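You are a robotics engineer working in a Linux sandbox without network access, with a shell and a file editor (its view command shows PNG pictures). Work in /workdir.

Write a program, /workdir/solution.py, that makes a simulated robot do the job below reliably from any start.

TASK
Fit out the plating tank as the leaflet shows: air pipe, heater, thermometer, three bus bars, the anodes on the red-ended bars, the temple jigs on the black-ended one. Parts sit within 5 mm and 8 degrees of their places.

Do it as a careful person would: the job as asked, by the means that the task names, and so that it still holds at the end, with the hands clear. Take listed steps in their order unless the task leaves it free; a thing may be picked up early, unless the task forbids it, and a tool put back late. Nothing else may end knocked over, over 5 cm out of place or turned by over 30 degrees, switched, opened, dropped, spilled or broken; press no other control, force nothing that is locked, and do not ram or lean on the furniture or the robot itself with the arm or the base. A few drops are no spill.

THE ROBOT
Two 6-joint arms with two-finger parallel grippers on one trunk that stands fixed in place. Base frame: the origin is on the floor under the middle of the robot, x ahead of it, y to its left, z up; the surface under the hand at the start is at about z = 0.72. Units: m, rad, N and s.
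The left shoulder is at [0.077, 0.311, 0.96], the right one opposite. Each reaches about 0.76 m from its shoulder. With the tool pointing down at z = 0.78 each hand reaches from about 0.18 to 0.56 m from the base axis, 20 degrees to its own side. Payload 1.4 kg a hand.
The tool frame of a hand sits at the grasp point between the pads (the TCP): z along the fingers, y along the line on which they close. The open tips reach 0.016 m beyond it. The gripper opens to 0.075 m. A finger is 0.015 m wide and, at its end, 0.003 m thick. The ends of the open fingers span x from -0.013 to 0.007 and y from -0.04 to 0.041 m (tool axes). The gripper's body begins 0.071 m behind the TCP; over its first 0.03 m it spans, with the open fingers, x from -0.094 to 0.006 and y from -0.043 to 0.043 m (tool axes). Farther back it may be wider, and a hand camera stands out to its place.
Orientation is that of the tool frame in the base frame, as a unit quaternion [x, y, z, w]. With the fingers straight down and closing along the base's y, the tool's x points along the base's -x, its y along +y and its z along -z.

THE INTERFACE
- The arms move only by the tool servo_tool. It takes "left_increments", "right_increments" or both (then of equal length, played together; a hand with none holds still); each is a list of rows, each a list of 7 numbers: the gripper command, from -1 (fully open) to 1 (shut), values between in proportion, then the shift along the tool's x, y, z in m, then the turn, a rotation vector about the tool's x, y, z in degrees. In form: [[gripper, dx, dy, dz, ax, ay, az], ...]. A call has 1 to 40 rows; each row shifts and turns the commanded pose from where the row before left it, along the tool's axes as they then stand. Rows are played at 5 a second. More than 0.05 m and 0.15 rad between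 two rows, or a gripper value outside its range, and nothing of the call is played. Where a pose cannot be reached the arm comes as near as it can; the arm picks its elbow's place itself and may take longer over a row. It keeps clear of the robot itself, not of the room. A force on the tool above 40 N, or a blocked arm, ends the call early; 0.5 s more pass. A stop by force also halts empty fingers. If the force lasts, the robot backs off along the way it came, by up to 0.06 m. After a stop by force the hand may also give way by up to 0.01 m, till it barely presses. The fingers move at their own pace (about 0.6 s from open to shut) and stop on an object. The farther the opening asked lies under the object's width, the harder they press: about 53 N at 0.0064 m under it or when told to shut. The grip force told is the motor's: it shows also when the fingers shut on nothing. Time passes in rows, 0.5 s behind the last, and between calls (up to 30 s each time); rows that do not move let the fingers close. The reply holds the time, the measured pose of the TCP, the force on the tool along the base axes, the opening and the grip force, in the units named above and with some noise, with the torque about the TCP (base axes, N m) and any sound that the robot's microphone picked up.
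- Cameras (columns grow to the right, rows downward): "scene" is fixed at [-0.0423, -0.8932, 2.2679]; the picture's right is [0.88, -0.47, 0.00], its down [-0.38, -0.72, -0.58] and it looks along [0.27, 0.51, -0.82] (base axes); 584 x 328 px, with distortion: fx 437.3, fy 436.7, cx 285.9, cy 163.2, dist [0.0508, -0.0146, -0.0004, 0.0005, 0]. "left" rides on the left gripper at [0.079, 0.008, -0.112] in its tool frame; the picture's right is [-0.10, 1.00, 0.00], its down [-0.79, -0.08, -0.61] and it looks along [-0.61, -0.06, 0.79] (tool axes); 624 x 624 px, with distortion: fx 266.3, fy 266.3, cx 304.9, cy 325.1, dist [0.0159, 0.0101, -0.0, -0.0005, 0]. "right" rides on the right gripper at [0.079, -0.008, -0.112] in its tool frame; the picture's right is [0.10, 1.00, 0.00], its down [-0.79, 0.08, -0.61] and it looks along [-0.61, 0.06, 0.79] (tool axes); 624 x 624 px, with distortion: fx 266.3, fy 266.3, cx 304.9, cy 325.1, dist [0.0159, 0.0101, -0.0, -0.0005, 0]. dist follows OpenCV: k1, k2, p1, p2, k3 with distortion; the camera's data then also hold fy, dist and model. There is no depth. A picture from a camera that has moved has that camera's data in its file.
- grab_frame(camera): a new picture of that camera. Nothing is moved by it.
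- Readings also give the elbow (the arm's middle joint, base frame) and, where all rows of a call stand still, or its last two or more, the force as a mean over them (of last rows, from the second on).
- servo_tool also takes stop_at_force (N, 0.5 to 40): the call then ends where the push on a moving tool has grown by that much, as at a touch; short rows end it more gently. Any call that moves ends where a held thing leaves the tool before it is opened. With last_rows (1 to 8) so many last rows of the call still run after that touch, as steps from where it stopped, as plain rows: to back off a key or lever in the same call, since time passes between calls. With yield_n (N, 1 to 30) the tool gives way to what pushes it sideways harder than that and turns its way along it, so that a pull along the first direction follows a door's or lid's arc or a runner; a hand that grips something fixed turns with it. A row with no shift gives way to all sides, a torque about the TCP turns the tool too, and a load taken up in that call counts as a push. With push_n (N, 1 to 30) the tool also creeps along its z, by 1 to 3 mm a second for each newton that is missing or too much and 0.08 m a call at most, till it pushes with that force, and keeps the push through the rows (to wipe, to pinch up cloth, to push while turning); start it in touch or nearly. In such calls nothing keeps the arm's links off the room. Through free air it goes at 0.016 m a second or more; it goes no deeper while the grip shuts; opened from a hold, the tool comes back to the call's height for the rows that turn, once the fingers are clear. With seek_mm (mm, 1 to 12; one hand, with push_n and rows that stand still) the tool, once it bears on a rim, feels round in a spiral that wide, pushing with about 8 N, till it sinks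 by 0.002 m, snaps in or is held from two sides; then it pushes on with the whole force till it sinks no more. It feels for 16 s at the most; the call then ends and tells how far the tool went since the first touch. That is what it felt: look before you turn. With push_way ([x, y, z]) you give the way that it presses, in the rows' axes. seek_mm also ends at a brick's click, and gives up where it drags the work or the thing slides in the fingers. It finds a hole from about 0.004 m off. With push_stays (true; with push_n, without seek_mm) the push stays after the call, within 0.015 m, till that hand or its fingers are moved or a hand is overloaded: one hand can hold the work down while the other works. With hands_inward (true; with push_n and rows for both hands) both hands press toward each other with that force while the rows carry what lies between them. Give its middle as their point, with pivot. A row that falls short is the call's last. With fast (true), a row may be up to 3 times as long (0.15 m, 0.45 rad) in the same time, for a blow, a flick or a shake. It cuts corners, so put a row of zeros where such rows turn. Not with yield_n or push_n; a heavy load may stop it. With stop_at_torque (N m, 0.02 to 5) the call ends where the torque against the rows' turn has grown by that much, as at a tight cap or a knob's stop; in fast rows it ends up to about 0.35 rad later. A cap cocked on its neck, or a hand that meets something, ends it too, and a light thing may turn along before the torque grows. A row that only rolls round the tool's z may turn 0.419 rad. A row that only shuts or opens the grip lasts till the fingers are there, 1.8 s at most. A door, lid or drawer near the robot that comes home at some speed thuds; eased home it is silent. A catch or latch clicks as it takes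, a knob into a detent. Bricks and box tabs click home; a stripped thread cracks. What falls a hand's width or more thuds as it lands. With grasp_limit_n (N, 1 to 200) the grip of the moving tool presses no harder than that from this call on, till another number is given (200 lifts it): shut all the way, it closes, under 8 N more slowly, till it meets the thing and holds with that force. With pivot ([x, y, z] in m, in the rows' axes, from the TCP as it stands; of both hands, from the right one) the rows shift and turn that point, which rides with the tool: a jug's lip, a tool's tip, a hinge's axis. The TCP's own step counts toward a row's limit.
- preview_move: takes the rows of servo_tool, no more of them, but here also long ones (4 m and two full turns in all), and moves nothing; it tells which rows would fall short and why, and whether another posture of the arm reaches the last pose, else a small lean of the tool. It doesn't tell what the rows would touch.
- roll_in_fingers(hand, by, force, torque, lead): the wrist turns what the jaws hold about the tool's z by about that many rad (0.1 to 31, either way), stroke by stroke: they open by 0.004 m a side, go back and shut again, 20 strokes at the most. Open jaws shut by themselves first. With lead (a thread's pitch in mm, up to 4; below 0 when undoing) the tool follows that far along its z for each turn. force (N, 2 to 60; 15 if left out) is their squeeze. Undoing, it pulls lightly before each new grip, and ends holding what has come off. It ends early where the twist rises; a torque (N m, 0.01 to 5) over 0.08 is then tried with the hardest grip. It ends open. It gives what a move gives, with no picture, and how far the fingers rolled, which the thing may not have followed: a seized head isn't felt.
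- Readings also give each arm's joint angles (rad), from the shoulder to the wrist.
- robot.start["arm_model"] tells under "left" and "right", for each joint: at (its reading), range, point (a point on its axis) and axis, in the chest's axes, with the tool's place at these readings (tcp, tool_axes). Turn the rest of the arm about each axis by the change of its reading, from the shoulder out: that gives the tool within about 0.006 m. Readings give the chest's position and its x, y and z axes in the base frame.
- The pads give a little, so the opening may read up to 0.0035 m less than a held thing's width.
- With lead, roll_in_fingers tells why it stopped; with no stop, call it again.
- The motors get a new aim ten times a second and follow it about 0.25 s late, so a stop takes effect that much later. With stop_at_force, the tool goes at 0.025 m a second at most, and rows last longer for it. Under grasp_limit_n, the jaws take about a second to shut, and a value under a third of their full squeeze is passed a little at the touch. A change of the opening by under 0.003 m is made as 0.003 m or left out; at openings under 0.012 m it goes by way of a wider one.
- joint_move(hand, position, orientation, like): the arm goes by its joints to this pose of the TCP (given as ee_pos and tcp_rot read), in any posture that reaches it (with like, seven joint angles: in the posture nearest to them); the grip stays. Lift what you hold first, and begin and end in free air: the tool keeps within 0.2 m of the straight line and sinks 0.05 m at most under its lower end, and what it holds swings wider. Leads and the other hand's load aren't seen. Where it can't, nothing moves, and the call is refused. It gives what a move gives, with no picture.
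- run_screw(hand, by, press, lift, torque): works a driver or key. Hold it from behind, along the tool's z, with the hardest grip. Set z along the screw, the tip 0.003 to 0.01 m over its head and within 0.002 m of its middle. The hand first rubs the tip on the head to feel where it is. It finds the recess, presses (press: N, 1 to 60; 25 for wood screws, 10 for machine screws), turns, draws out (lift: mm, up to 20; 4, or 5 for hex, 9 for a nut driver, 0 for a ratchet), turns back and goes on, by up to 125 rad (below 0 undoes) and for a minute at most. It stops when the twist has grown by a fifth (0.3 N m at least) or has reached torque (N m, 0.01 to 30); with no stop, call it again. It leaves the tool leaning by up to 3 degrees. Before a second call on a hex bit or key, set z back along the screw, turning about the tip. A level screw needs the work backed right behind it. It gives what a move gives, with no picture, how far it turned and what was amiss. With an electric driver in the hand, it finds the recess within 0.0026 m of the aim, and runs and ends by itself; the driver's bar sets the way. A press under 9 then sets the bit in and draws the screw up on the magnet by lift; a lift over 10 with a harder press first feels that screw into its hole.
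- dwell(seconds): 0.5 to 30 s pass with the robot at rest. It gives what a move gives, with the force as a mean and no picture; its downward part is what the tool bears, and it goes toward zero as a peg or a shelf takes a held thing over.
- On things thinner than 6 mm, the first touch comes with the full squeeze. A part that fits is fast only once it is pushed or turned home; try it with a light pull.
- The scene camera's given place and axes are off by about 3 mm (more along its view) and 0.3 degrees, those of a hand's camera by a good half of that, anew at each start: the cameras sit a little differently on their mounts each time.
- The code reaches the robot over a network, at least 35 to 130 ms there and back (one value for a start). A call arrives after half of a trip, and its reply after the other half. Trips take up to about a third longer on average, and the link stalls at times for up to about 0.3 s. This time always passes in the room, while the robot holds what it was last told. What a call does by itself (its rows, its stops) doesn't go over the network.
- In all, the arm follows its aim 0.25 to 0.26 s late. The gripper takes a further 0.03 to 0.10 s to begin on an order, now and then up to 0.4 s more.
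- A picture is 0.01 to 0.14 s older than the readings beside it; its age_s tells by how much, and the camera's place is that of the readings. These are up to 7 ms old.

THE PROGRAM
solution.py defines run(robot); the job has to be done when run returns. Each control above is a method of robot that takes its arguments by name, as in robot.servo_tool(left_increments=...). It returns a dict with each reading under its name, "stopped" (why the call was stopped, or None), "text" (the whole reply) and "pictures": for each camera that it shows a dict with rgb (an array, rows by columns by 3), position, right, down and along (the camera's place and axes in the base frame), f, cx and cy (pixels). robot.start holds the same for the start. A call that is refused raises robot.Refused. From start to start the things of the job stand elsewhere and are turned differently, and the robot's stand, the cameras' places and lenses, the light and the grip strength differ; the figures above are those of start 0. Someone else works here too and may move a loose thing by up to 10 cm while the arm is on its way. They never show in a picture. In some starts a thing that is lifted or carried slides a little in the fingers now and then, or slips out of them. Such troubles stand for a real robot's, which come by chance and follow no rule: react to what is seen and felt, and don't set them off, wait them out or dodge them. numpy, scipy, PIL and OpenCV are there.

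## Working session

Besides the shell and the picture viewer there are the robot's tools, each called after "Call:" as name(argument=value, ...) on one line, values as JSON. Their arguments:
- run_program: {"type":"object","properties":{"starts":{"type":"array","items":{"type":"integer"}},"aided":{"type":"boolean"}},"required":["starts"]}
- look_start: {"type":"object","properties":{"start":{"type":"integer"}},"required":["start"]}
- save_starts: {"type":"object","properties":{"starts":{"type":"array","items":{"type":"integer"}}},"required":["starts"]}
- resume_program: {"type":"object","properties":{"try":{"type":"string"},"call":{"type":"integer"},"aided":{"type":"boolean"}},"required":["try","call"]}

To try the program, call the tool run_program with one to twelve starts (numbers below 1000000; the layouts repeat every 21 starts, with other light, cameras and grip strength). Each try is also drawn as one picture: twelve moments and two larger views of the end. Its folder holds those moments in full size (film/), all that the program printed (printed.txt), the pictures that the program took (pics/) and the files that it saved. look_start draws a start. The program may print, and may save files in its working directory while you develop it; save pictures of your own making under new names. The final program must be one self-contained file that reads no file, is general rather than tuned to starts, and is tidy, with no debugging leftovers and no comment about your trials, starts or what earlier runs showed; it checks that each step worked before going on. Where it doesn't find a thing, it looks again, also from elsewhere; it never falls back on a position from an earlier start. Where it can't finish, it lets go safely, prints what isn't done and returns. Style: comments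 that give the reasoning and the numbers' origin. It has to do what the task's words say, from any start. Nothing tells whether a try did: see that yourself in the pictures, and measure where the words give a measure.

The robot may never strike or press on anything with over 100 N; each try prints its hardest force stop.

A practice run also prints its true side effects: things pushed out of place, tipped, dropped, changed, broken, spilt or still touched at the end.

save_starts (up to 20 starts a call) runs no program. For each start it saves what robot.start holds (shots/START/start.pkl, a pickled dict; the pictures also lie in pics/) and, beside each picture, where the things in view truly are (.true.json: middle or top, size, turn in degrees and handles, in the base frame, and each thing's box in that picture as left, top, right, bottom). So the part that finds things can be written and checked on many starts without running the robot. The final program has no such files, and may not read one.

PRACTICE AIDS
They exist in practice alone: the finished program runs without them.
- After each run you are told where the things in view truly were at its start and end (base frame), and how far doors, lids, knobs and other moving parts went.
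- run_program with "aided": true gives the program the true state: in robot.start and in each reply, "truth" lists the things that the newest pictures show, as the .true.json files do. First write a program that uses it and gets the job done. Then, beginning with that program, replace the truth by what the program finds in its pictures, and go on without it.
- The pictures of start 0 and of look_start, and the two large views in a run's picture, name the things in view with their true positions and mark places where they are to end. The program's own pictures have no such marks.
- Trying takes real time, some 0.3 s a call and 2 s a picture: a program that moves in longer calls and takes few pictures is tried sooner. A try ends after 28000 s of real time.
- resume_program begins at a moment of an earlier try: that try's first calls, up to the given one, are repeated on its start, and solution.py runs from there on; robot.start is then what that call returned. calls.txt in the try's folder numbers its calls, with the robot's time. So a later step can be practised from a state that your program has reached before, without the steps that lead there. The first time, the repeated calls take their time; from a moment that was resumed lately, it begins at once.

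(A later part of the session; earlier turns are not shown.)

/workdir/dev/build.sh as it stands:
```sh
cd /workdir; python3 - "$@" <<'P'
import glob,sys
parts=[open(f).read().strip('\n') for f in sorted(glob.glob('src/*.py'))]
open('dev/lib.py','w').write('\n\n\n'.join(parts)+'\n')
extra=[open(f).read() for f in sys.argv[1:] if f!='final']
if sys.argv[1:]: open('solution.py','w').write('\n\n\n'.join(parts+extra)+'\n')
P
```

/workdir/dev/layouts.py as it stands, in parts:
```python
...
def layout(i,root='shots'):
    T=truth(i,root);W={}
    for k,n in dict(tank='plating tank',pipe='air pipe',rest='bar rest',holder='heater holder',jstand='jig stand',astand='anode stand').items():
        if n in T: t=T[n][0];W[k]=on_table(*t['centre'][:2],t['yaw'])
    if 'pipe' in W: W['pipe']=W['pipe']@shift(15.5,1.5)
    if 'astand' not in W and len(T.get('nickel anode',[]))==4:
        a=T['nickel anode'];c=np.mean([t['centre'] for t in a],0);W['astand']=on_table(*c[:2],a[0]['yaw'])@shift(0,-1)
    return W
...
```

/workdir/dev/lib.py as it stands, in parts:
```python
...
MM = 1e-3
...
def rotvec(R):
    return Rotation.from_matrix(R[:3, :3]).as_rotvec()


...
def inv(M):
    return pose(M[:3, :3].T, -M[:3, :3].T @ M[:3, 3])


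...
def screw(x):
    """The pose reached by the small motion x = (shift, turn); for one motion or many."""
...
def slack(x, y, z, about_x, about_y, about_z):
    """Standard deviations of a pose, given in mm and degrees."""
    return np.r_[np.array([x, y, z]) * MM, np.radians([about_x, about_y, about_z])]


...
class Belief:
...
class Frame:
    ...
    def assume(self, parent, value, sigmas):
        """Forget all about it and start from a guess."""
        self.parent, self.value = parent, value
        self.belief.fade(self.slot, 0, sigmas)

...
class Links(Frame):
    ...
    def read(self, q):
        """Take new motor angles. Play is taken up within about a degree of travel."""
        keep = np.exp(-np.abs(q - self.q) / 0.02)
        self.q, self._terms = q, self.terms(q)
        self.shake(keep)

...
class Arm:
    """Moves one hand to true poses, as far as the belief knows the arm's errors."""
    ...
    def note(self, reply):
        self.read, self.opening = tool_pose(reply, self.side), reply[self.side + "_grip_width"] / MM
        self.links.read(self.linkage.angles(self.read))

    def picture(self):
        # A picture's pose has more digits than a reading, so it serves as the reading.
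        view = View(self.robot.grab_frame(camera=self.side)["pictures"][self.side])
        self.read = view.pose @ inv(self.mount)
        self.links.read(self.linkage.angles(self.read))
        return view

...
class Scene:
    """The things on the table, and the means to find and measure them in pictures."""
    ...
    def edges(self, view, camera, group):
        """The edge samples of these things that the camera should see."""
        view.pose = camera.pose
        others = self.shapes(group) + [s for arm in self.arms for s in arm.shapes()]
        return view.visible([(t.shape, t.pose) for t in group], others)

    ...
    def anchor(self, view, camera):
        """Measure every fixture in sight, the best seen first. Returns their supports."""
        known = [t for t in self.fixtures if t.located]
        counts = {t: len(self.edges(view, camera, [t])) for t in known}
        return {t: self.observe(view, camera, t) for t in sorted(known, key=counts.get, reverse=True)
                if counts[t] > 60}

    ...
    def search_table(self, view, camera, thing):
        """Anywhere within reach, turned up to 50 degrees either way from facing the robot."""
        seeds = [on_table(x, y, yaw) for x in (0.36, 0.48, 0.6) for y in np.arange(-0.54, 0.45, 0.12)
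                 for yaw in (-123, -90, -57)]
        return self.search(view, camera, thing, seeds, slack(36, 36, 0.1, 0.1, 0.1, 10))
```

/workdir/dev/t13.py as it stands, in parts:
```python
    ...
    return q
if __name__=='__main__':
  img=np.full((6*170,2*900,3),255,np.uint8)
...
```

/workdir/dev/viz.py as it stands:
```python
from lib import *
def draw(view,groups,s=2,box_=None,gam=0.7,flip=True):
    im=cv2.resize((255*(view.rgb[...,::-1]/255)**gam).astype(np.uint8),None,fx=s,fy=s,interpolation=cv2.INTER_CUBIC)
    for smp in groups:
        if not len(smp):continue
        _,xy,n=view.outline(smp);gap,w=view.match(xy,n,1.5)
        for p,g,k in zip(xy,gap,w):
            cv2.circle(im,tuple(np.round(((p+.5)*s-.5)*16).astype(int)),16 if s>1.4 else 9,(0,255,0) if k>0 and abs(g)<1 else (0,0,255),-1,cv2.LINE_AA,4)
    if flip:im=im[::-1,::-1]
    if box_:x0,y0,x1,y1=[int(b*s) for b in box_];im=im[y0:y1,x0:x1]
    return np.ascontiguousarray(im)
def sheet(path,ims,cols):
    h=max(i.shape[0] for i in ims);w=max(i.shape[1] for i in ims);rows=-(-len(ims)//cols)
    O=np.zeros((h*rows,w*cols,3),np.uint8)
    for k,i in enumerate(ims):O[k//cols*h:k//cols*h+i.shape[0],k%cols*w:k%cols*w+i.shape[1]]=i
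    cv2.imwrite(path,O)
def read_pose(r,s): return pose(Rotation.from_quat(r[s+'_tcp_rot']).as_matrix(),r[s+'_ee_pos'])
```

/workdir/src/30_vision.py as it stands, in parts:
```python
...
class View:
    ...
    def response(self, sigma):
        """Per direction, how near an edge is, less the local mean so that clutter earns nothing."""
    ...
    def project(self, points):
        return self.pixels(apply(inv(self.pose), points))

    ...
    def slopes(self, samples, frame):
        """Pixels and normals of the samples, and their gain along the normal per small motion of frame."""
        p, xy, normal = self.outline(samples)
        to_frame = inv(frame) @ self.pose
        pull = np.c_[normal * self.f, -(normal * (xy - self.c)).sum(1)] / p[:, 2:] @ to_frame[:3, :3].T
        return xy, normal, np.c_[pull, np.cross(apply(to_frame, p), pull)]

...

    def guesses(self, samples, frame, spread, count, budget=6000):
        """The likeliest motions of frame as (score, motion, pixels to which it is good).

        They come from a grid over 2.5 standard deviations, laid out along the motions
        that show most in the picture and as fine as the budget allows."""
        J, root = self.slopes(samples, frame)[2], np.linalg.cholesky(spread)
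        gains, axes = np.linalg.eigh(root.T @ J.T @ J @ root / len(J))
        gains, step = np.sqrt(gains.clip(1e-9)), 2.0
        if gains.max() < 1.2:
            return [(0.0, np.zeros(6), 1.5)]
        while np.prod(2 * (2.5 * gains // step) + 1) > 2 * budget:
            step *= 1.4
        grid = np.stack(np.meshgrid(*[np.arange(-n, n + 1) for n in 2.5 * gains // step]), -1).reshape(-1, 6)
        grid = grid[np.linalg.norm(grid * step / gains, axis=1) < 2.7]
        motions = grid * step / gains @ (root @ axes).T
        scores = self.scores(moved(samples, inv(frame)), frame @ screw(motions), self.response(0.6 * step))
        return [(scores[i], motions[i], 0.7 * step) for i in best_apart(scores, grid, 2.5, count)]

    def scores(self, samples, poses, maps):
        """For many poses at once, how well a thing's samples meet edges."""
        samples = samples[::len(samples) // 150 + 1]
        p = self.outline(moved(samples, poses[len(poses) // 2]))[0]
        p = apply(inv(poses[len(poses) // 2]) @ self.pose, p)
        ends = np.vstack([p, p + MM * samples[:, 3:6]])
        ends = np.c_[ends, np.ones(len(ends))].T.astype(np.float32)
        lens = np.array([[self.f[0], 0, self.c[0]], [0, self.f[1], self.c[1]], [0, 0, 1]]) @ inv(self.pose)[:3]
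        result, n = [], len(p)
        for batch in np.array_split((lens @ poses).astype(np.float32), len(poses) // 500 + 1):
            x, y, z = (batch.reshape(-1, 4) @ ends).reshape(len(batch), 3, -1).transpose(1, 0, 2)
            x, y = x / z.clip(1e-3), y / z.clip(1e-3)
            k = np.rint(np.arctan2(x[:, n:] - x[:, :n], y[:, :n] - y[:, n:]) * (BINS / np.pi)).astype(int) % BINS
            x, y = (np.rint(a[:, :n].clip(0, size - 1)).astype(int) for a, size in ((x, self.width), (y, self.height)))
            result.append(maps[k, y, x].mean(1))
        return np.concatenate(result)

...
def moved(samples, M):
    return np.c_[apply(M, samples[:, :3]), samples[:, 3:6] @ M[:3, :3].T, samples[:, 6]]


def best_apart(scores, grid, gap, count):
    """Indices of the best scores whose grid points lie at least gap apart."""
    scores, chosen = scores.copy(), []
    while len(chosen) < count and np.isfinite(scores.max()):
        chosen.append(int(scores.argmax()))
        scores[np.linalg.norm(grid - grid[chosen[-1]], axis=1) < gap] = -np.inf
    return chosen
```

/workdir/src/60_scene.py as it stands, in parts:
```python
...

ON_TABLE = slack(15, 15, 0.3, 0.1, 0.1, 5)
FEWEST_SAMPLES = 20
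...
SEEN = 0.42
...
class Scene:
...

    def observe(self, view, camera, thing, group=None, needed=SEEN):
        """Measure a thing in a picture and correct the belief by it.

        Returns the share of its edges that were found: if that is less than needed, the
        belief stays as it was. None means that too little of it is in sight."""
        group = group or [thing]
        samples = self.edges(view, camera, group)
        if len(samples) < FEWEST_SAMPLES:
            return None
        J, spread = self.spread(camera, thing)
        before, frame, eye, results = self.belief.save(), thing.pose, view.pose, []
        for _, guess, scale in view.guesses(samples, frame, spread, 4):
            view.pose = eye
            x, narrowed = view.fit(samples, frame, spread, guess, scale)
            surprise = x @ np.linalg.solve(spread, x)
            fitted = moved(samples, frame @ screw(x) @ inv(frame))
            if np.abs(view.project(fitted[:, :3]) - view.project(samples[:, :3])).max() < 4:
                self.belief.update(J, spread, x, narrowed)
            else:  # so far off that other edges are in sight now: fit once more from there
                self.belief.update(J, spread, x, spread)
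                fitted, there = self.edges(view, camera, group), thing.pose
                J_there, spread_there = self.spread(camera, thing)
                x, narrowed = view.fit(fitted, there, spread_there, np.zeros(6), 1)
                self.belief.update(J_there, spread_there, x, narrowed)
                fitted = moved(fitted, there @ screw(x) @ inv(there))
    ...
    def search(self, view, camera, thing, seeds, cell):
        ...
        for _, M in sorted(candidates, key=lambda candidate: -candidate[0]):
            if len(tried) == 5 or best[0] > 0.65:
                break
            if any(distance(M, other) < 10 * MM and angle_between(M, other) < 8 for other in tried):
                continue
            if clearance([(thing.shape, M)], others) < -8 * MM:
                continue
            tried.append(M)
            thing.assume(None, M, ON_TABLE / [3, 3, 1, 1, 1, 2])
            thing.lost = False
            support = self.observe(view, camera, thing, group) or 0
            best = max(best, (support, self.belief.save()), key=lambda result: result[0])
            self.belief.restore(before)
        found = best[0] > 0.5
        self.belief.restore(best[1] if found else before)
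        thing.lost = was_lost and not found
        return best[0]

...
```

View /workdir/start0/pics/000_scene.png

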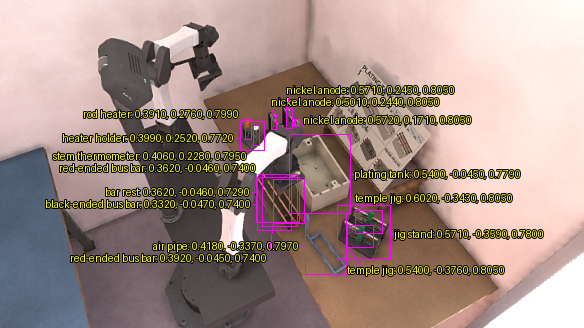

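```bash
cd /workdir && cat > dev/replay.py <<'E'
import pickle,cv2,numpy as np
def load(path):
    f=open(path+'/log.pkl','rb');start=pickle.load(f);calls=[]
    while True:
        try:n,k,o=pickle.load(f)
        except EOFError:break
        if isinstance(o,dict) and o.get('pictures'):
            o['pictures']={c:dict(p,rgb=cv2.imdecode(p['rgb'],1)) for c,p in o['pictures'].items()}
        calls.append((n,k,o))
    return start,calls
class Replay:
    """Gives back the recorded replies in order."""
    class Refused(Exception):pass
    def __init__(s,path):
        s.start,s.calls=load(path);s.n=0;s.last=s.start
    def __getattr__(s,name):
        def call(**k):
            if s.n>=len(s.calls):raise EOFError
            n,kk,o=s.calls[s.n];s.n+=1
            assert n==name,(s.n,n,name)
            if isinstance(o,str):raise s.Refused(o)
            s.last=o;return o
        return call
E
bash dev/build.sh; cat > dev/t16.py <<'E'
import sys;sys.path.insert(0,'dev')
from viz import *;from replay import *
st,calls=load('runs/010_start%s'%sys.argv[1])
ims=[cv2.resize(list(o['pictures'].values())[0]['rgb'][::-1,::-1,::-1],None,fx=.62,fy=.62,interpolation=cv2.INTER_AREA) for n,k,o in calls if n=='grab_frame']
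sheet('v/a.png',ims,4)
print(calls[8][2].keys());print(calls[8][2]['truth'])
E
python3 dev/t16.py 0
```

```text
dict_keys(['stopped', 'text', 'taken', 'truth', 'pictures'])
[{'name': 'plating tank', 'centre': [0.54, -0.045, 0.779], 'size': [0.266, 0.166, 0.118], 'yaw': -92.0, 'tilt': 0, 'foot_top_z': [0.72, 0.838]}, {'name': 'air pipe', 'centre': [0.418, -0.337, 0.797], 'size': [0.201, 0.061, 0.155], 'yaw': -85.0, 'tilt': 0, 'foot_top_z': [0.719, 0.874]}, {'name': 'rod heater', 'centre': [0.391, 0.276, 0.799], 'size': [0.024, 0.024, 0.122], 'yaw': -73.0, 'tilt': 0, 'foot_top_z': [0.738, 0.86]}, {'name': 'stem thermometer', 'centre': [0.406, 0.228, 0.795], 'size': [0.027, 0.027, 0.114], 'yaw': -73.0, 'tilt': 0, 'foot_top_z': [0.738, 0.852]}, {'name': 'red-ended bus bar', 'centre': [0.362, -0.046, 0.74], 'size': [0.32, 0.012, 0.02], 'yaw': -88.0, 'tilt': 0, 'foot_top_z': [0.73, 0.75]}, {'name': 'black-ended bus bar', 'centre': [0.332, -0.047, 0.74], 'size': [0.32, 0.012, 0.02], 'yaw': -88.0, 'tilt': 0, 'foot_top_z': [0.73, 0.75]}, {'name': 'red-ended bus bar', 'centre': [0.392, -0.045, 0.74], 'size': [0.32, 0.012, 0.02], 'yaw': -88.0, 'tilt': 0, 'foot_top_z': [0.73, 0.75]}, {'name': 'nickel anode', 'centre': [0.501, 0.244, 0.805], 'size': [0.05, 0.019, 0.122], 'yaw': -89.0, 'tilt': 4, 'foot_top_z': [0.744, 0.867]}, {'name': 'nickel anode', 'centre': [0.502, 0.17, 0.805], 'size': [0.05, 0.019, 0.122], 'yaw': -89.0, 'tilt': 4, 'foot_top_z': [0.744, 0.867]}, {'name': 'nickel anode', 'centre': [0.571, 0.245, 0.805], 'size': [0.05, 0.019, 0.122], 'yaw': -89.0, 'tilt': 4, 'foot_top_z': [0.744, 0.867]}, {'name': 'nickel anode', 'centre': [0.572, 0.171, 0.805], 'size': [0.05, 0.019, 0.122], 'yaw': -89.0, 'tilt': 4, 'foot_top_z': [0.744, 0.867]}, {'name': 'temple jig', 'centre': [0.54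, -0.376, 0.805], 'size': [0.104, 0.016, 0.122], 'yaw': -62.0, 'tilt': 1, 'foot_top_z': [0.744, 0.866]}, {'name': 'temple jig', 'centre': [0.602, -0.343, 0.805], 'size': [0.104, 0.016, 0.122], 'yaw': -62.0, 'tilt': 1, 'foot_top_z': [0.744, 0.866]}, {'name': 'heater holder', 'centre': [0.399, 0.252, 0.772], 'size': [0.11, 0.06, 0.104], 'yaw': -73.0, 'tilt': 0, 'foot_top_z': [0.72, 0.824]}, {'name': 'anode stand', 'centre': [0.536, 0.208, 0.78], 'size': [0.164, 0.12, 0.12], 'yaw': -89.0, 'tilt': 0, 'foot_top_z': [0.72, 0.84]}, {'name': 'jig stand', 'centre': [0.571, -0.359, 0.78], 'size': [0.148, 0.12, 0.12], 'yaw': -62.0, 'tilt': 0, 'foot_top_z': [0.72, 0.84]}]
```

View /workdir/v/a.png

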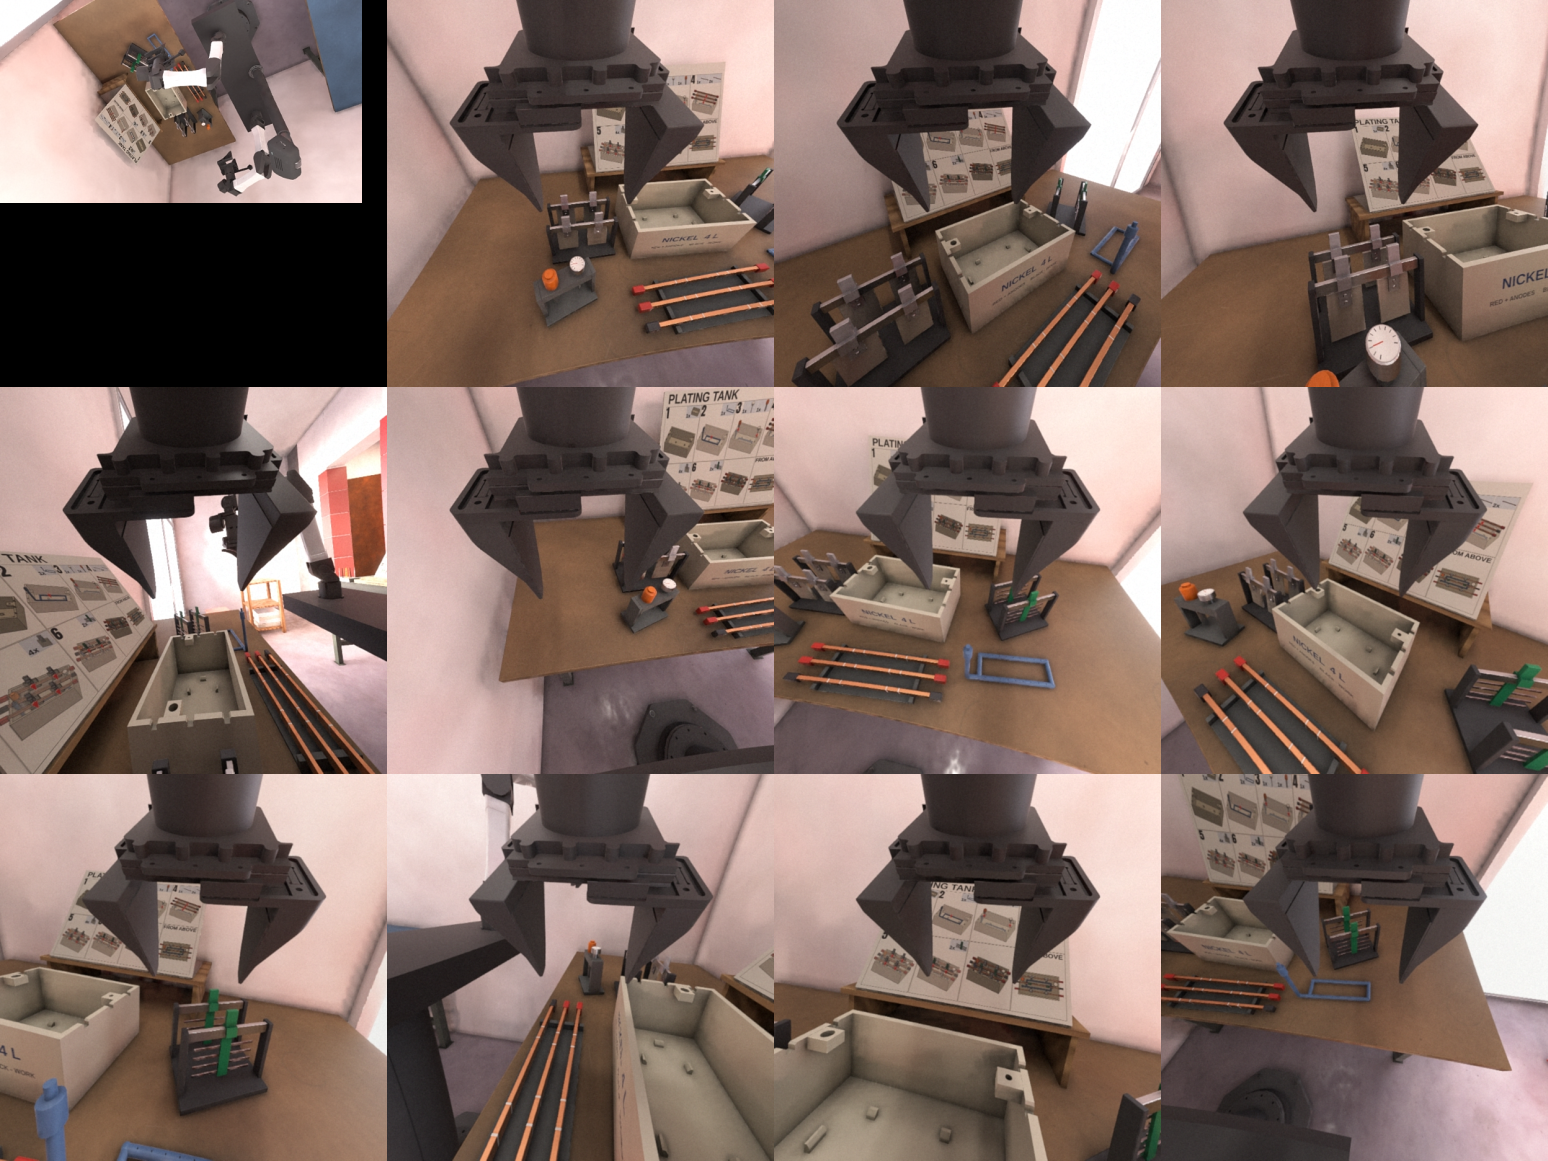

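```bash
cd /workdir && cat > dev/t17.py <<'E'
import sys,time;sys.path.insert(0,'dev')
from viz import *;from replay import *;from layouts import layout
def err(t,W):
    if not t.located: return 'LOST'
    D=inv(W)@t.pose
    return '%5.1f %5.1f %5.1f|%5.1f %5.1f %5.1f'%(*(D[:3,3]/MM),*np.degrees(rotvec(D)))
def go(i,show=False):
    robot=Replay('runs/010_start%d'%i);W=layout(i)
    belief=Belief();arms=[Arm(robot,belief,s) for s in('left','right')];L,R=arms;S=Scene(belief,arms)
    key={S.tank:'tank',S.rest:'rest',S.anode_stand:'astand',S.jig_stand:'jstand',S.holder:'holder',S.pipe:'pipe'}
    ims=[];k=0
    while robot.n<len(robot.calls):
        n,kw,o=robot.calls[robot.n]
        if n=='grab_frame' and kw['camera']!='scene':
            a=L if kw['camera']=='left' else R
            t0=time.time();v=a.picture();t1=time.time()
            sup=S.anchor(v,a.camera);t2=time.time()
            print(i,k,a.side,'view %.1f anchor %.1f'%(t1-t0,t2-t1),{t.name:s and round(s,2) for t,s in sup.items()})
            if k in(0,5):
                for t in ([S.tank,S.anode_stand,S.holder,S.rest] if a is L else [S.tank,S.rest,S.jig_stand,S.pipe]):
                    if not t.located:
                        t0=time.time();s=S.search_table(v,a.camera,t)
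                        print('   search %-14s %.2f %.1fs'%(t.name,s,time.time()-t0),err(t,W[key[t]]) if key[t] in W else '')
            if show:ims.append(draw(v,[S.edges(v,a.camera,[t]) for t in S.things if t.located],1))
            k+=1
        else:
            robot.n+=1
            if n!='grab_frame':
                for a in arms:a.note(o)
    for t in key:
        if key[t] in W:print('   final %-14s'%t.name,err(t,W[key[t]]))
    for a in arms:print('   ',a.side,np.round(a.links.value*1e3,1))
    if show:sheet('v/a.png',ims[:3]+ims[5:8],3)
if __name__=='__main__':
    for i in sys.argv[1:]:go(int(i),len(sys.argv)==2)
E
OMP_NUM_THREADS=1 python3 dev/t17.py 0
```

```text
0 0 left view 0.0 anchor 0.0 {}
   search tank           0.80 0.6s  -9.5  -1.3   0.0| -0.0   0.0   0.3
   search anode stand    0.76 0.6s -11.6  -3.2   0.1| -0.0   0.0   0.5
   search heater holder  0.77 0.3s -10.3  -3.0   0.1| -0.0   0.0   0.9
   search bar rest       0.76 0.6s  -7.3  -0.2   0.1|  0.0  -0.0   1.5
0 1 left view 0.0 anchor 0.2 {'tank': 0.82, 'anode stand': 0.82, 'bar rest': 0.72}
0 2 left view 0.0 anchor 0.1 {'tank': 0.76, 'anode stand': 0.79}
0 3 left view 0.0 anchor 0.1 {'tank': 0.81, 'bar rest': 0.72, 'anode stand': 0.77}
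0 4 left view 0.0 anchor 0.1 {'tank': 0.73, 'anode stand': 0.65, 'heater holder': 0.68, 'bar rest': 0.77}
0 5 right view 0.0 anchor 0.2 {'tank': 0.78, 'bar rest': 0.7, 'anode stand': 0.73}
   search jig stand      0.68 0.8s  -5.4   5.1  -0.1| -0.0  -0.0   0.5
   search air pipe       0.89 0.4s  -4.5   2.6   0.1|  0.0  -0.0   0.5
0 6 right view 0.0 anchor 0.2 {'tank': 0.78, 'jig stand': 0.87, 'anode stand': 0.71, 'heater holder': 0.7, 'bar rest': 0.77}
0 7 right view 0.0 anchor 0.1 {'jig stand': 0.67, 'tank': 0.78}
0 8 right view 0.0 anchor 0.1 {'tank': 0.79, 'bar rest': 0.63, 'heater holder': 0.75, 'anode stand': 0.67}
0 9 right view 0.0 anchor 0.1 {'tank': 0.84, 'jig stand': 0.88}
0 10 right view 0.0 anchor 0.1 {'jig stand': 0.76, 'tank': 0.77, 'bar rest': 0.67, 'anode stand': 0.68}
   final tank            -5.4  -2.0  -0.1| -0.0  -0.0   0.3
   final bar rest        -4.6  -2.2   0.2|  0.0  -0.0   0.9
   final anode stand     -6.5  -3.0  -0.1|  0.0   0.0   0.4
   final jig stand       -4.4   3.6  -0.2|  0.0  -0.0   0.6
   final heater holder   -6.4  -3.4   0.1| -0.0   0.0   0.6
   final air pipe        -3.7   1.8   0.1|  0.0  -0.0   0.6
    left [  5.6   4.2 -14.6 -31.9  -8.9  24.3   0.    1.    1.5   5.8  10.8   0.
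   1.8  -0.3  -0.7  -1.   -1.7   0.1]
    right [  6.1  -1.1 -10.9  13.6 -11.1 -58.6   0.    0.6   1.8   5.8  14.5  -0.
  -0.7   0.2  -0.   -0.8   3.1   1.8]
```

View /workdir/v/a.png

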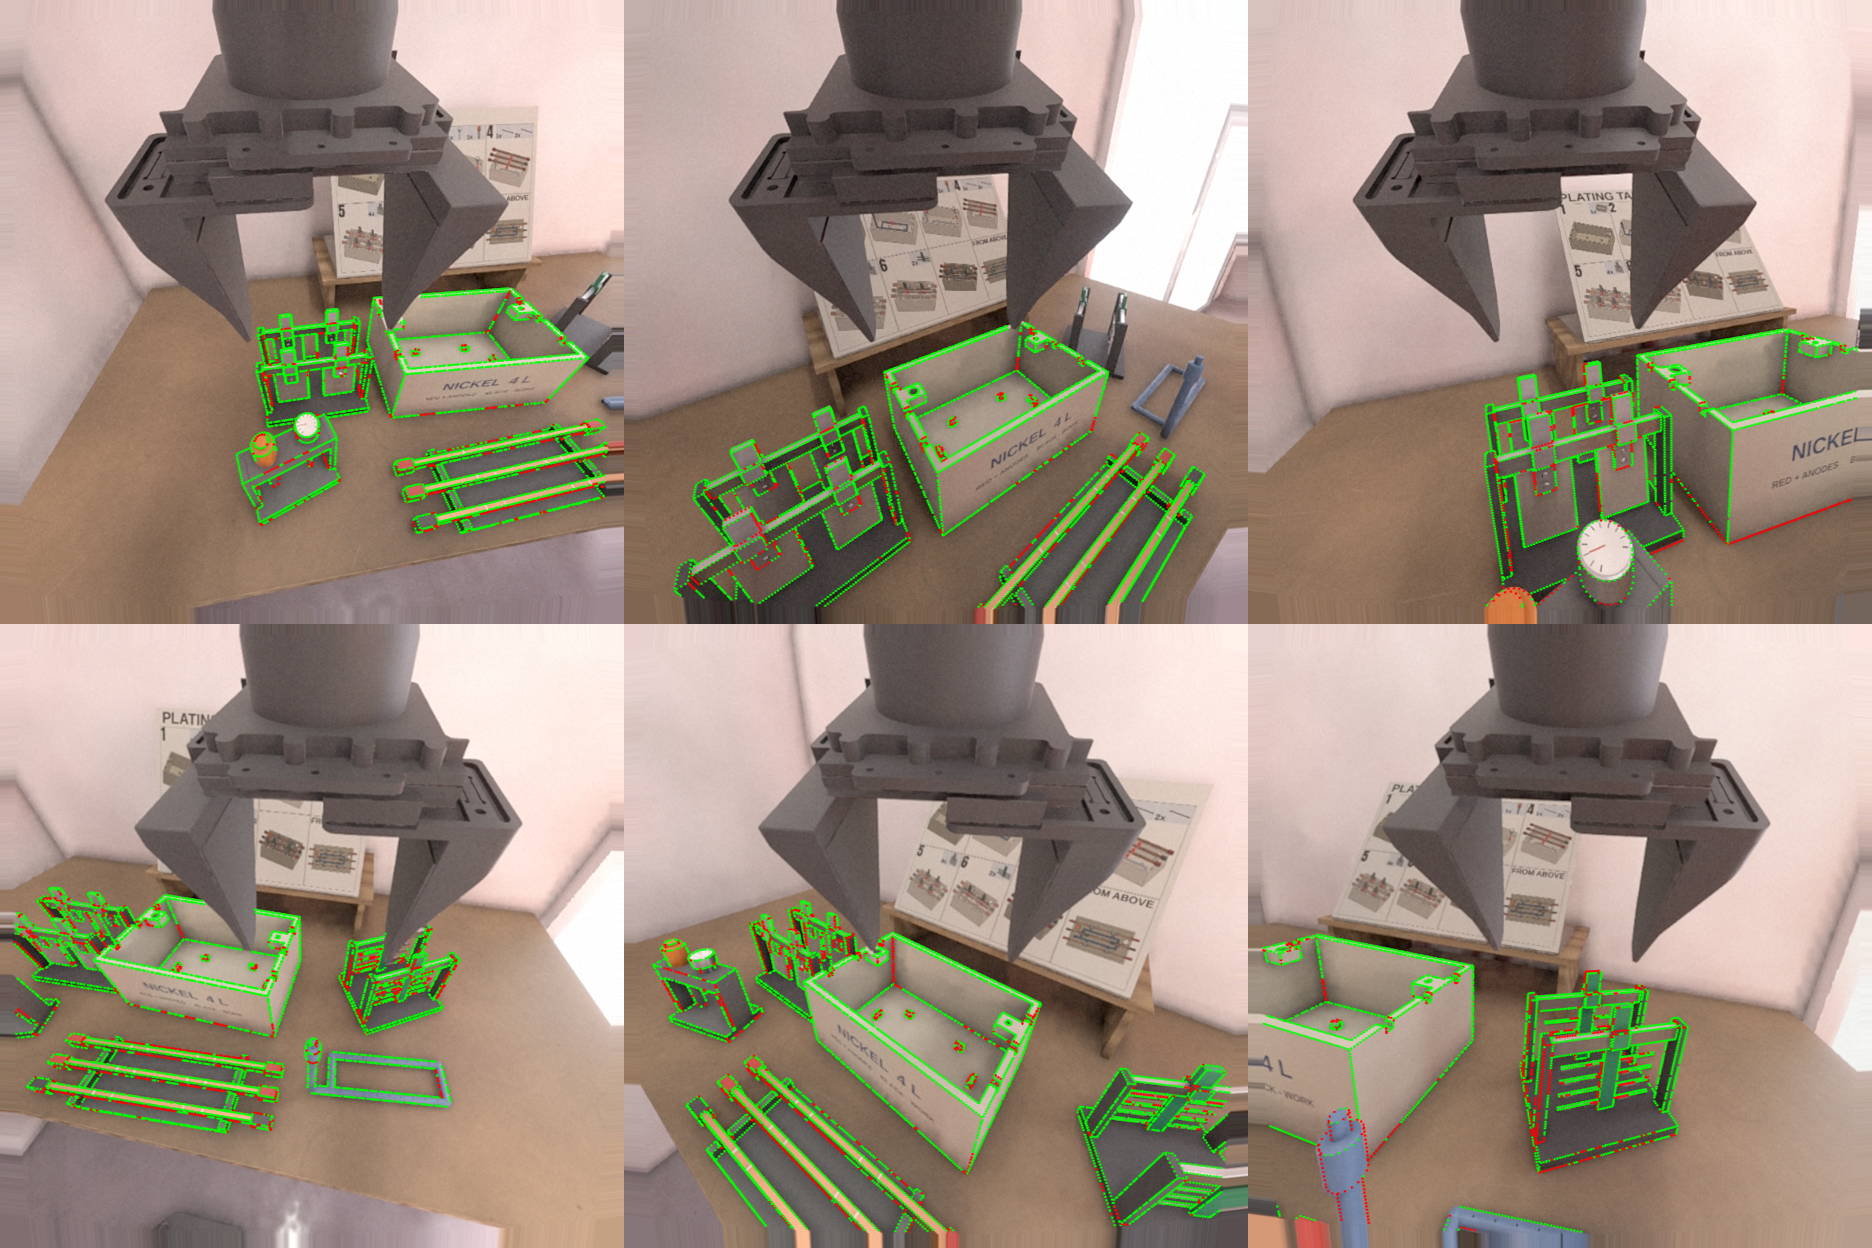

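```bash
cd /workdir && (OMP_NUM_THREADS=1 python3 dev/t17.py 1 3 5 6 7 9 > v/o1.txt & OMP_NUM_THREADS=1 python3 dev/t17.py 11 13 15 18 20 > v/o2.txt; wait); cat v/o1.txt v/o2.txt | grep -E "search|^[0-9]+ 0 " | cut -c1-70 | awk '/search/{printf "%s %s ", $2, $(NF-6)=="" ? "" : $0; print ""; next}{print $1}' | cut -c1-90 | sed 's/^[a-z]* *search//' | head -90; cat v/o1.txt v/o2.txt | grep -E "0\.[0-5][0-9]?[,}]|None" | head -30
```

```text
1
 tank           0.62 1.1s   1.5  30.0  -0.0|  0.0  -0.0   6.0 
 anode stand    0.70 0.6s  -6.6   1.3  -0.1|  0.0  -0.1   5.8 
 heater holder  0.70 0.4s   8.3   0.1  -0.0| -0.0  -0.1   5.4 
 bar rest       0.67 0.6s   4.2  29.5   0.1| -0.0  -0.0   5.2 
1 1 left view 0.0 anchor 0.2 {'tank': 0.4, 'anode stand': 0.27, 'bar rest': 0.48, 'heater holder': 0.24}
1 2 left view 0.0 anchor 0.2 {'anode stand': 0.41, 'tank': 0.36, 'heater holder': 0.48}
1 3 left view 0.0 anchor 0.2 {'tank': 0.17, 'anode stand': 0.19, 'bar rest': 0.21}
1 4 left view 0.0 anchor 0.1 {'tank': 0.29, 'heater holder': 0.32, 'anode stand': 0.35, 'bar rest': 0.55}
1 5 right view 0.0 anchor 0.2 {'tank': 0.52, 'anode stand': 0.3, 'bar rest': 0.46, 'heater holder': 0.18}
1 6 right view 0.0 anchor 0.2 {'tank': 0.46, 'jig stand': 0.34, 'anode stand': 0.21, 'heater holder': 0.24, 'bar rest': 0.26}
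1 7 right view 0.0 anchor 0.2 {'jig stand': 0.25, 'tank': 0.24}
1 8 right view 0.0 anchor 0.2 {'tank': 0.31, 'heater holder': 0.23, 'bar rest': 0.47, 'anode stand': 0.08}
1 9 right view 0.0 anchor 0.2 {'tank': 0.38, 'jig stand': 0.62}
1 10 right view 0.0 anchor 0.1 {'jig stand': 0.41, 'tank': 0.21, 'bar rest': 0.42, 'anode stand': 0.25}
3 1 left view 0.0 anchor 0.2 {'anode stand': 0.18, 'tank': 0.35, 'bar rest': 0.53, 'heater holder': 0.36}
3 2 left view 0.0 anchor 0.1 {'anode stand': 0.58, 'tank': 0.24, 'heater holder': 0.47}
3 3 left view 0.0 anchor 0.2 {'tank': 0.25, 'bar rest': 0.31, 'anode stand': 0.19}
3 4 left view 0.0 anchor 0.1 {'tank': 0.31, 'anode stand': 0.28, 'heater holder': 0.3, 'bar rest': 0.46}
3 5 right view 0.0 anchor 0.2 {'tank': 0.45, 'anode stand': 0.13, 'bar rest': 0.42, 'heater holder': 0.08}
3 6 right view 0.0 anchor 0.2 {'tank': 0.29, 'jig stand': 0.48, 'anode stand': 0.12, 'heater holder': 0.1, 'bar rest': 0.33}
3 7 right view 0.0 anchor 0.2 {'jig stand': 0.42, 'tank': 0.35}
3 8 right view 0.0 anchor 0.2 {'tank': 0.18, 'anode stand': 0.18, 'heater holder': 0.17, 'bar rest': 0.17}
3 9 right view 0.0 anchor 0.1 {'tank': 0.11, 'jig stand': 0.48}
3 10 right view 0.0 anchor 0.1 {'tank': 0.25, 'jig stand': 0.33, 'bar rest': 0.48}
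6 10 right view 0.0 anchor 0.0 {'jig stand': 0.44, 'tank': 0.29, 'bar rest': 0.39, 'anode stand': 0.24}
7 1 left view 0.0 anchor 0.1 {'anode stand': 0.72, 'tank': 0.74, 'bar rest': 0.45}
7 3 left view 0.0 anchor 0.1 {'tank': 0.71, 'bar rest': 0.45, 'anode stand': 0.66}
7 4 left view 0.0 anchor 0.1 {'tank': 0.63, 'heater holder': 0.74, 'anode stand': 0.67, 'bar rest': 0.44}
7 5 right view 0.0 anchor 0.1 {'tank': 0.76, 'anode stand': 0.75, 'bar rest': 0.56, 'heater holder': 0.68}
7 8 right view 0.0 anchor 0.1 {'tank': 0.82, 'anode stand': 0.73, 'bar rest': 0.51, 'heater holder': 0.84}
7 10 right view 0.0 anchor 0.1 {'tank': 0.75, 'jig stand': 0.8, 'bar rest': 0.51, 'anode stand': 0.66}
9 5 right view 0.0 anchor 0.1 {'tank': 0.65, 'bar rest': 0.12, 'anode stand': 0.53}
9 6 right view 0.0 anchor 0.2 {'tank': 0.51, 'jig stand': 0.39, 'anode stand': 0.43, 'bar rest': 0.31, 'heater holder': 0.4}
9 7 right view 0.0 anchor 0.1 {'jig stand': 0.67, 'tank': 0.51}awk: cmd. line:1: (FILENAME=- FNR=6) fatal: attempt to access field -1
```

```bash
cd /workdir && OMP_NUM_THREADS=1 python3 dev/t17.py 1 | tail -9; python3 -c "
import cv2;im=cv2.imread('v/a.png');cv2.imwrite('v/a.png',im[:624])"; grep -A5 -E "^(3|5|6|7|9) 0 " v/o1.txt | grep search | cut -c1-80
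```

```text
   final tank            -0.1  24.4  -0.2| -0.0   0.2   4.5
   final bar rest         3.7  23.2   0.1|  0.0  -0.0   3.6
   final anode stand     -7.2   2.7  -0.1|  0.0  -0.0   4.3
   final heater holder    5.1   2.6  -0.0| -0.0  -0.1   3.6
   final air pipe        -1.1  38.6  -0.1| -0.0   0.0   3.2
    left [  3.5   4.7 -27.6  62.6   9.8 -22.9   0.    7.1  -4.2  -7.9   0.   -0.
  -0.9   0.1   0.3   1.1  -0.3   0.8]
    right [ -15.6   33.4  -23.2   24.5   13.9 -104.6    0.     2.6   -6.4   -2.4
    5.9    0.     0.     0.    -0.7   -0.     0.    -0. ]
   search tank           0.53 1.0s  23.5  39.1  -0.0|  0.0  -0.0   7.5
   search anode stand    0.63 1.0s   5.6   4.3   0.0|  0.1  -0.1   6.3
   search heater holder  0.59 0.6s  18.0  -5.8   0.1| -0.0  -0.0   5.7
   search bar rest       0.56 0.9s  27.9  24.9   0.1|  0.0  -0.0   4.7
   search tank           0.82 0.6s  11.9  -7.6  -0.0|  0.0  -0.0  -2.3
   search anode stand    0.77 0.6s   8.8   9.6   0.1| -0.0   0.0  -1.8
   search heater holder  0.79 0.4s   1.5   5.5   0.1| -0.0  -0.0  -2.3
   search bar rest       0.76 0.5s   5.3  -8.5   0.0|  0.1  -0.0  -2.0
   search tank           0.77 0.5s  10.7   8.0  -0.0|  0.0  -0.0   0.1
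   search anode stand    0.78 0.5s   9.7   2.6   0.0|  0.0   0.0   1.1
   search heater holder  0.81 0.3s  13.5   3.4   0.0| -0.0  -0.0   1.1
   search bar rest       0.68 0.5s  13.2  10.0   0.1|  0.0  -0.0   1.9
   search tank           0.72 0.5s  -3.3  -3.6  -0.0|  0.0   0.0   0.2
   search anode stand    0.76 0.5s  -3.0  -2.9   0.0|  0.0   0.0   0.5
   search heater holder  0.76 0.3s  -1.4  -4.3   0.1| -0.0   0.0   0.7
   search bar rest       0.68 0.6s  -8.0  -2.5   0.0|  0.0   0.0  -0.1
   search tank           0.81 0.6s   5.2   8.7  -0.0|  0.0  -0.0   1.5
   search anode stand    0.79 0.6s   1.1  -0.5   0.0|  0.0   0.0   2.2
   search heater holder  0.79 0.4s   6.6  -2.2   0.1| -0.0  -0.0   1.3
   search bar rest       0.73 0.6s   5.8   7.1   0.1|  0.0  -0.0   1.1
```

View /workdir/v/a.png

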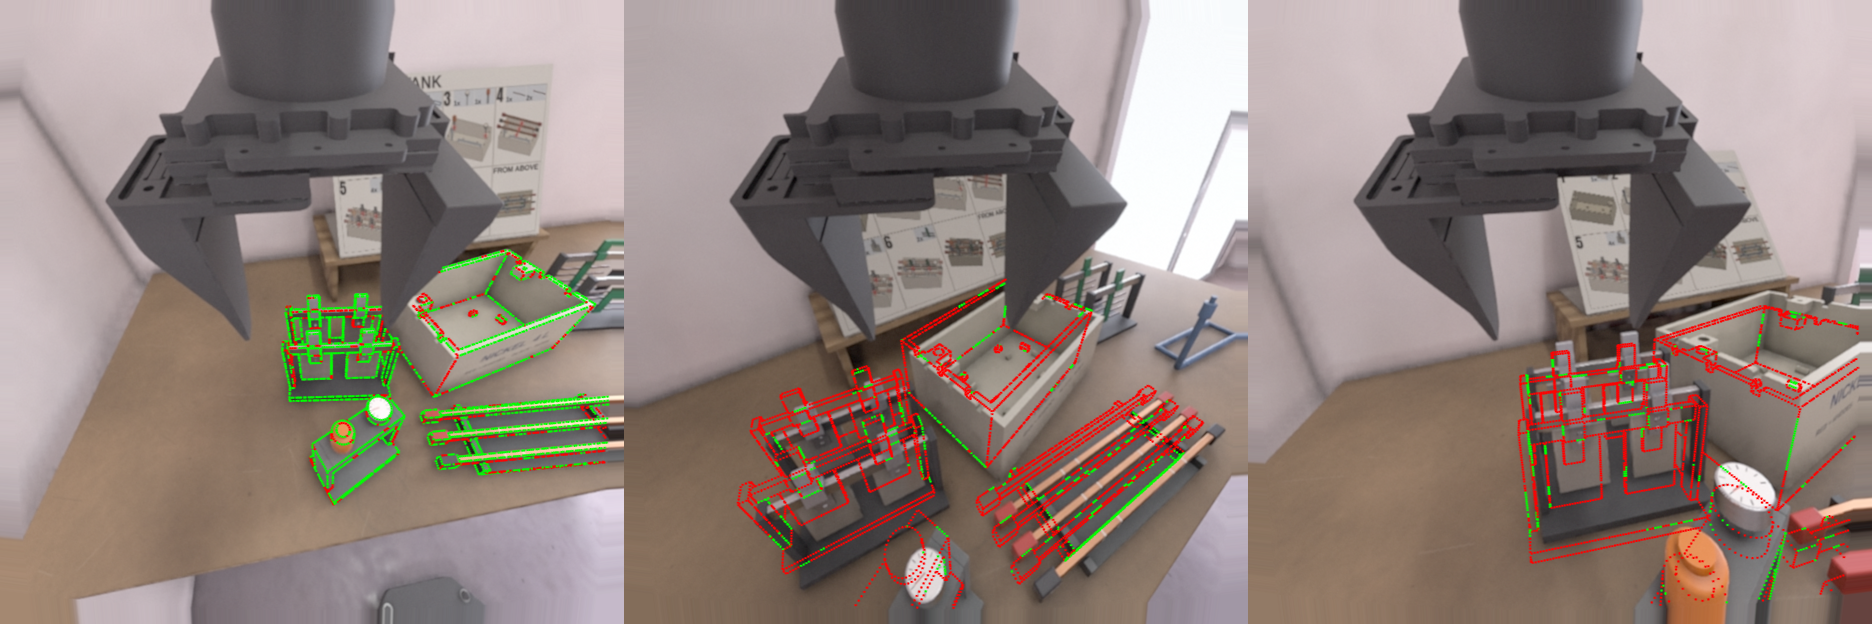

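```bash
cd /workdir && python3 - <<'E'
import re
p='src/30_vision.py';s=open(p).read()
old=s[s.index('    def guesses('):s.index('    def scores(')]
new='''    def guesses(self, samples, frame, spread, count, budget=6000, within=np.inf):
        """The likeliest motions of frame as (score, motion, pixels to which it is good).

        They come from a grid over 2.5 standard deviations, laid out along the motions
        that show most in the picture and as fine as the budget allows. within says to
        how many pixels the frame's place in the picture is known already."""
        J, root = self.slopes(samples, frame)[2], np.linalg.cholesky(spread)
        gains, axes = np.linalg.eigh(root.T @ J.T @ J @ root / len(J))
        gains, step = np.sqrt(gains.clip(1e-9)), 2.0
        ranges = 1 / np.hypot(1 / gains, 1 / within)
        if ranges.max() < 1.2:
            return [(0.0, np.zeros(6), 1.5)]
        while np.prod(2 * (2.5 * ranges // step) + 1) > 2 * budget:
            step *= 1.4
        grid = np.stack(np.meshgrid(*[np.arange(-n, n + 1) for n in 2.5 * ranges // step]), -1).reshape(-1, 6)
        grid = grid[np.linalg.norm(grid * step / ranges, axis=1) < 2.7]
        motions = grid * step / gains @ (root @ axes).T
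        scores = self.scores(moved(samples, inv(frame)), frame @ screw(motions), self.response(0.6 * step))
        return [(scores[i], motions[i], 0.7 * step) for i in best_apart(scores, grid, 2.5, count)]

    def fine_guesses(self, samples, frame, spread, within):
        """The same, with a finer grid round each coarse guess."""
        result = []
        for score, x, scale in self.guesses(samples, frame, spread, 4, within=within):
            if scale > 2:
                there = frame @ screw(x)
                score, more, scale = self.guesses(moved(samples, there @ inv(frame)), there, spread, 1,
                                                  3000, 0.8 * scale)[0]
                x = x + more
            result.append((x, scale))
        return result

'''
s=s.replace(old,new);open(p,'w').write(s)
p='src/60_scene.py';s=open(p).read()
s=s.replace("def observe(self, view, camera, thing, group=None, needed=SEEN):","def observe(self, view, camera, thing, group=None, needed=SEEN, within=np.inf):")
s=s.replace("for _, guess, scale in view.guesses(samples, frame, spread, 4):","for guess, scale in view.fine_guesses(samples, frame, spread, within):")
s=s.replace("if np.abs(view.project(fitted[:, :3]) - view.project(samples[:, :3])).max() < 4:","if np.abs(view.project(fitted[:, :3]) - view.project(samples[:, :3])).max() < 4 and within > 99:")
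s=s.replace("thing.assume(None, M, ON_TABLE / [3, 3, 1, 1, 1, 2])","thing.assume(None, M, ON_TABLE)")
s=s.replace("self.observe(view, camera, thing, group) or 0","self.observe(view, camera, thing, group, within=5) or 0")
s=s.replace("ON_TABLE = slack(15, 15, 0.3, 0.1, 0.1, 5)","ON_TABLE = slack(150, 150, 0.3, 0.1, 0.1, 30)")
open(p,'w').write(s)
E
bash dev/build.sh; cat > dev/all17.sh <<'E'
cd /workdir; (OMP_NUM_THREADS=1 python3 dev/t17.py 0 1 3 5 6 7 > v/o1.txt & OMP_NUM_THREADS=1 python3 dev/t17.py 9 11 13 15 18 20 > v/o2.txt; wait); cat v/o1.txt v/o2.txt > v/o.txt
E
bash dev/all17.sh; grep -E "search|^[0-9]+ 0 " v/o.txt | cut -c1-32 | sed 's/   search//;s/left view.*//' | tr -s ' ' | tr '\n' ' ' | fold -w 200; echo; grep -E "0\.[0-5][0-9]?[,}]|None" v/o.txt | head -30
```

```text
0 0   tank 0.81 0.  anode stand 0.76 0.  heater holder 0.78 0.  bar rest 0.76 0.  jig stand 0.68 0.  air pipe 0.88 0. 1 0   tank 0.70 0.  anode stand 0.74 0.  heater holder 0.73 0.  bar rest 0.70 0.  
jig stand 0.56 1.  air pipe 0.49 0. 3 0   tank 0.78 0.  anode stand 0.72 0.  heater holder 0.72 0.  bar rest 0.72 0.  jig stand 0.79 0.  air pipe 0.89 0. 5 0   tank 0.82 0.  anode stand 0.77 0.  heate
r holder 0.80 0.  bar rest 0.76 0.  jig stand 0.79 0.  air pipe 0.77 0. 6 0   tank 0.78 0.  anode stand 0.78 0.  heater holder 0.80 0.  bar rest 0.68 0.  jig stand 0.73 0.  air pipe 0.90 0. 7 0   tank
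 0.72 0.  anode stand 0.76 0.  heater holder 0.77 0.  bar rest 0.78 0.  jig stand 0.77 0.  air pipe 0.86 0. 9 0   tank 0.81 0.  anode stand 0.79 0.  heater holder 0.79 0.  bar rest 0.73 0.  jig stand 
0.79 0.  air pipe 0.79 0. 11 0   tank 0.72 0.  anode stand 0.76 0.  heater holder 0.73 0.  bar rest 0.60 1.  jig stand 0.70 0.  air pipe 0.89 0. 13 0   tank 0.73 0.  anode stand 0.70 0.  heater holder
 0.74 0.  bar rest 0.77 0.  jig stand 0.82 0.  air pipe 0.70 0. 15 0   tank 0.75 0.  anode stand 0.72 0.  heater holder 0.81 0.  bar rest 0.71 0.  jig stand 0.78 0.  air pipe 0.82 0. 18 0   tank 0.76 
0.  anode stand 0.74 0.  heater holder 0.77 0.  bar rest 0.62 0.  jig stand 0.79 0.  air pipe 0.87 0. 20 0   tank 0.82 0.  anode stand 0.76 0.  heater holder 0.77 0.  bar rest 0.75 0.  jig stand 0.74 
0.  air pipe 0.90 0. 
1 3 left view 0.0 anchor 0.1 {'tank': 0.74, 'bar rest': 0.58, 'anode stand': 0.65}
1 4 left view 0.0 anchor 0.1 {'tank': 0.66, 'anode stand': 0.6, 'heater holder': 0.72, 'bar rest': 0.59}
1 5 right view 0.0 anchor 0.2 {'tank': 0.58, 'anode stand': 0.43, 'bar rest': 0.38, 'heater holder': 0.33}
1 6 right view 0.0 anchor 0.2 {'tank': 0.46, 'jig stand': 0.2, 'anode stand': 0.29, 'heater holder': 0.44, 'bar rest': 0.31}
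1 7 right view 0.0 anchor 0.2 {'jig stand': 0.4, 'tank': 0.55}
1 8 right view 0.0 anchor 0.1 {'tank': 0.46, 'heater holder': 0.28, 'bar rest': 0.21, 'anode stand': 0.58}
1 9 right view 0.0 anchor 0.2 {'tank': 0.38, 'jig stand': 0.31, 'anode stand': 0.44}
1 10 right view 0.0 anchor 0.1 {'jig stand': 0.52, 'tank': 0.45, 'bar rest': 0.27, 'anode stand': 0.26}
3 5 right view 0.0 anchor 0.2 {'tank': 0.79, 'anode stand': 0.68, 'bar rest': 0.22, 'heater holder': 0.75}
6 3 left view 0.0 anchor 0.1 {'tank': 0.78, 'bar rest': 0.58}
7 3 left view 0.0 anchor 0.1 {'tank': 0.71, 'bar rest': 0.58, 'anode stand': 0.67}
11 3 left view 0.0 anchor 0.1 {'tank': 0.73, 'bar rest': 0.54}
11 4 left view 0.0 anchor 0.1 {'tank': 0.64, 'anode stand': 0.66, 'heater holder': 0.66, 'bar rest': 0.57}
11 10 right view 0.0 anchor 0.1 {'jig stand': 0.75, 'tank': 0.77, 'bar rest': 0.57, 'anode stand': 0.73}
13 4 left view 0.0 anchor 0.1 {'tank': 0.68, 'anode stand': 0.64, 'heater holder': 0.73, 'bar rest': 0.53}
15 1 left view 0.0 anchor 0.2 {'tank': 0.77, 'anode stand': 0.79, 'bar rest': 0.51, 'heater holder': 0.73}
15 3 left view 0.0 anchor 0.2 {'tank': 0.78, 'bar rest': 0.46, 'anode stand': 0.78}
15 4 left view 0.0 anchor 0.1 {'tank': 0.72, 'heater holder': 0.77, 'anode stand': 0.62, 'bar rest': 0.44}
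15 5 right view 0.0 anchor 0.2 {'tank': 0.8, 'anode stand': 0.79, 'bar rest': 0.56, 'heater holder': 0.78}
15 8 right view 0.0 anchor 0.2 {'tank': 0.87, 'anode stand': 0.73, 'bar rest': 0.55, 'heater holder': 0.8}
15 10 right view 0.0 anchor 0.1 {'tank': 0.75, 'jig stand': 0.91, 'bar rest': 0.5, 'anode stand': 0.72}
18 1 left view 0.0 anchor 0.1 {'anode stand': 0.82, 'tank': 0.79, 'bar rest': 0.31}
18 3 left view 0.0 anchor 0.1 {'tank': 0.76, 'bar rest': 0.42}
18 4 left view 0.0 anchor 0.1 {'tank': 0.68, 'anode stand': 0.68, 'heater holder': 0.76, 'bar rest': 0.38}
18 5 right view 0.0 anchor 0.2 {'tank': 0.75, 'anode stand': 0.78, 'bar rest': 0.4, 'heater holder': 0.72}
18 6 right view 0.0 anchor 0.1 {'tank': 0.82, 'jig stand': 0.77, 'anode stand': 0.75, 'bar rest': 0.48, 'heater holder': 0.74}
18 8 right view 0.0 anchor 0.1 {'tank': 0.82, 'heater holder': 0.8, 'bar rest': 0.54, 'anode stand': 0.81}
18 10 right view 0.0 anchor 0.1 {'jig stand': 0.83, 'tank': 0.72, 'bar rest': 0.39, 'anode stand': 0.69}
20 1 left view 0.0 anchor 0.1 {'tank': 0.83, 'anode stand': 0.78, 'bar rest': 0.58}
20 3 left view 0.0 anchor 0.1 {'tank': 0.81, 'bar rest': 0.43, 'anode stand': 0.81}
```

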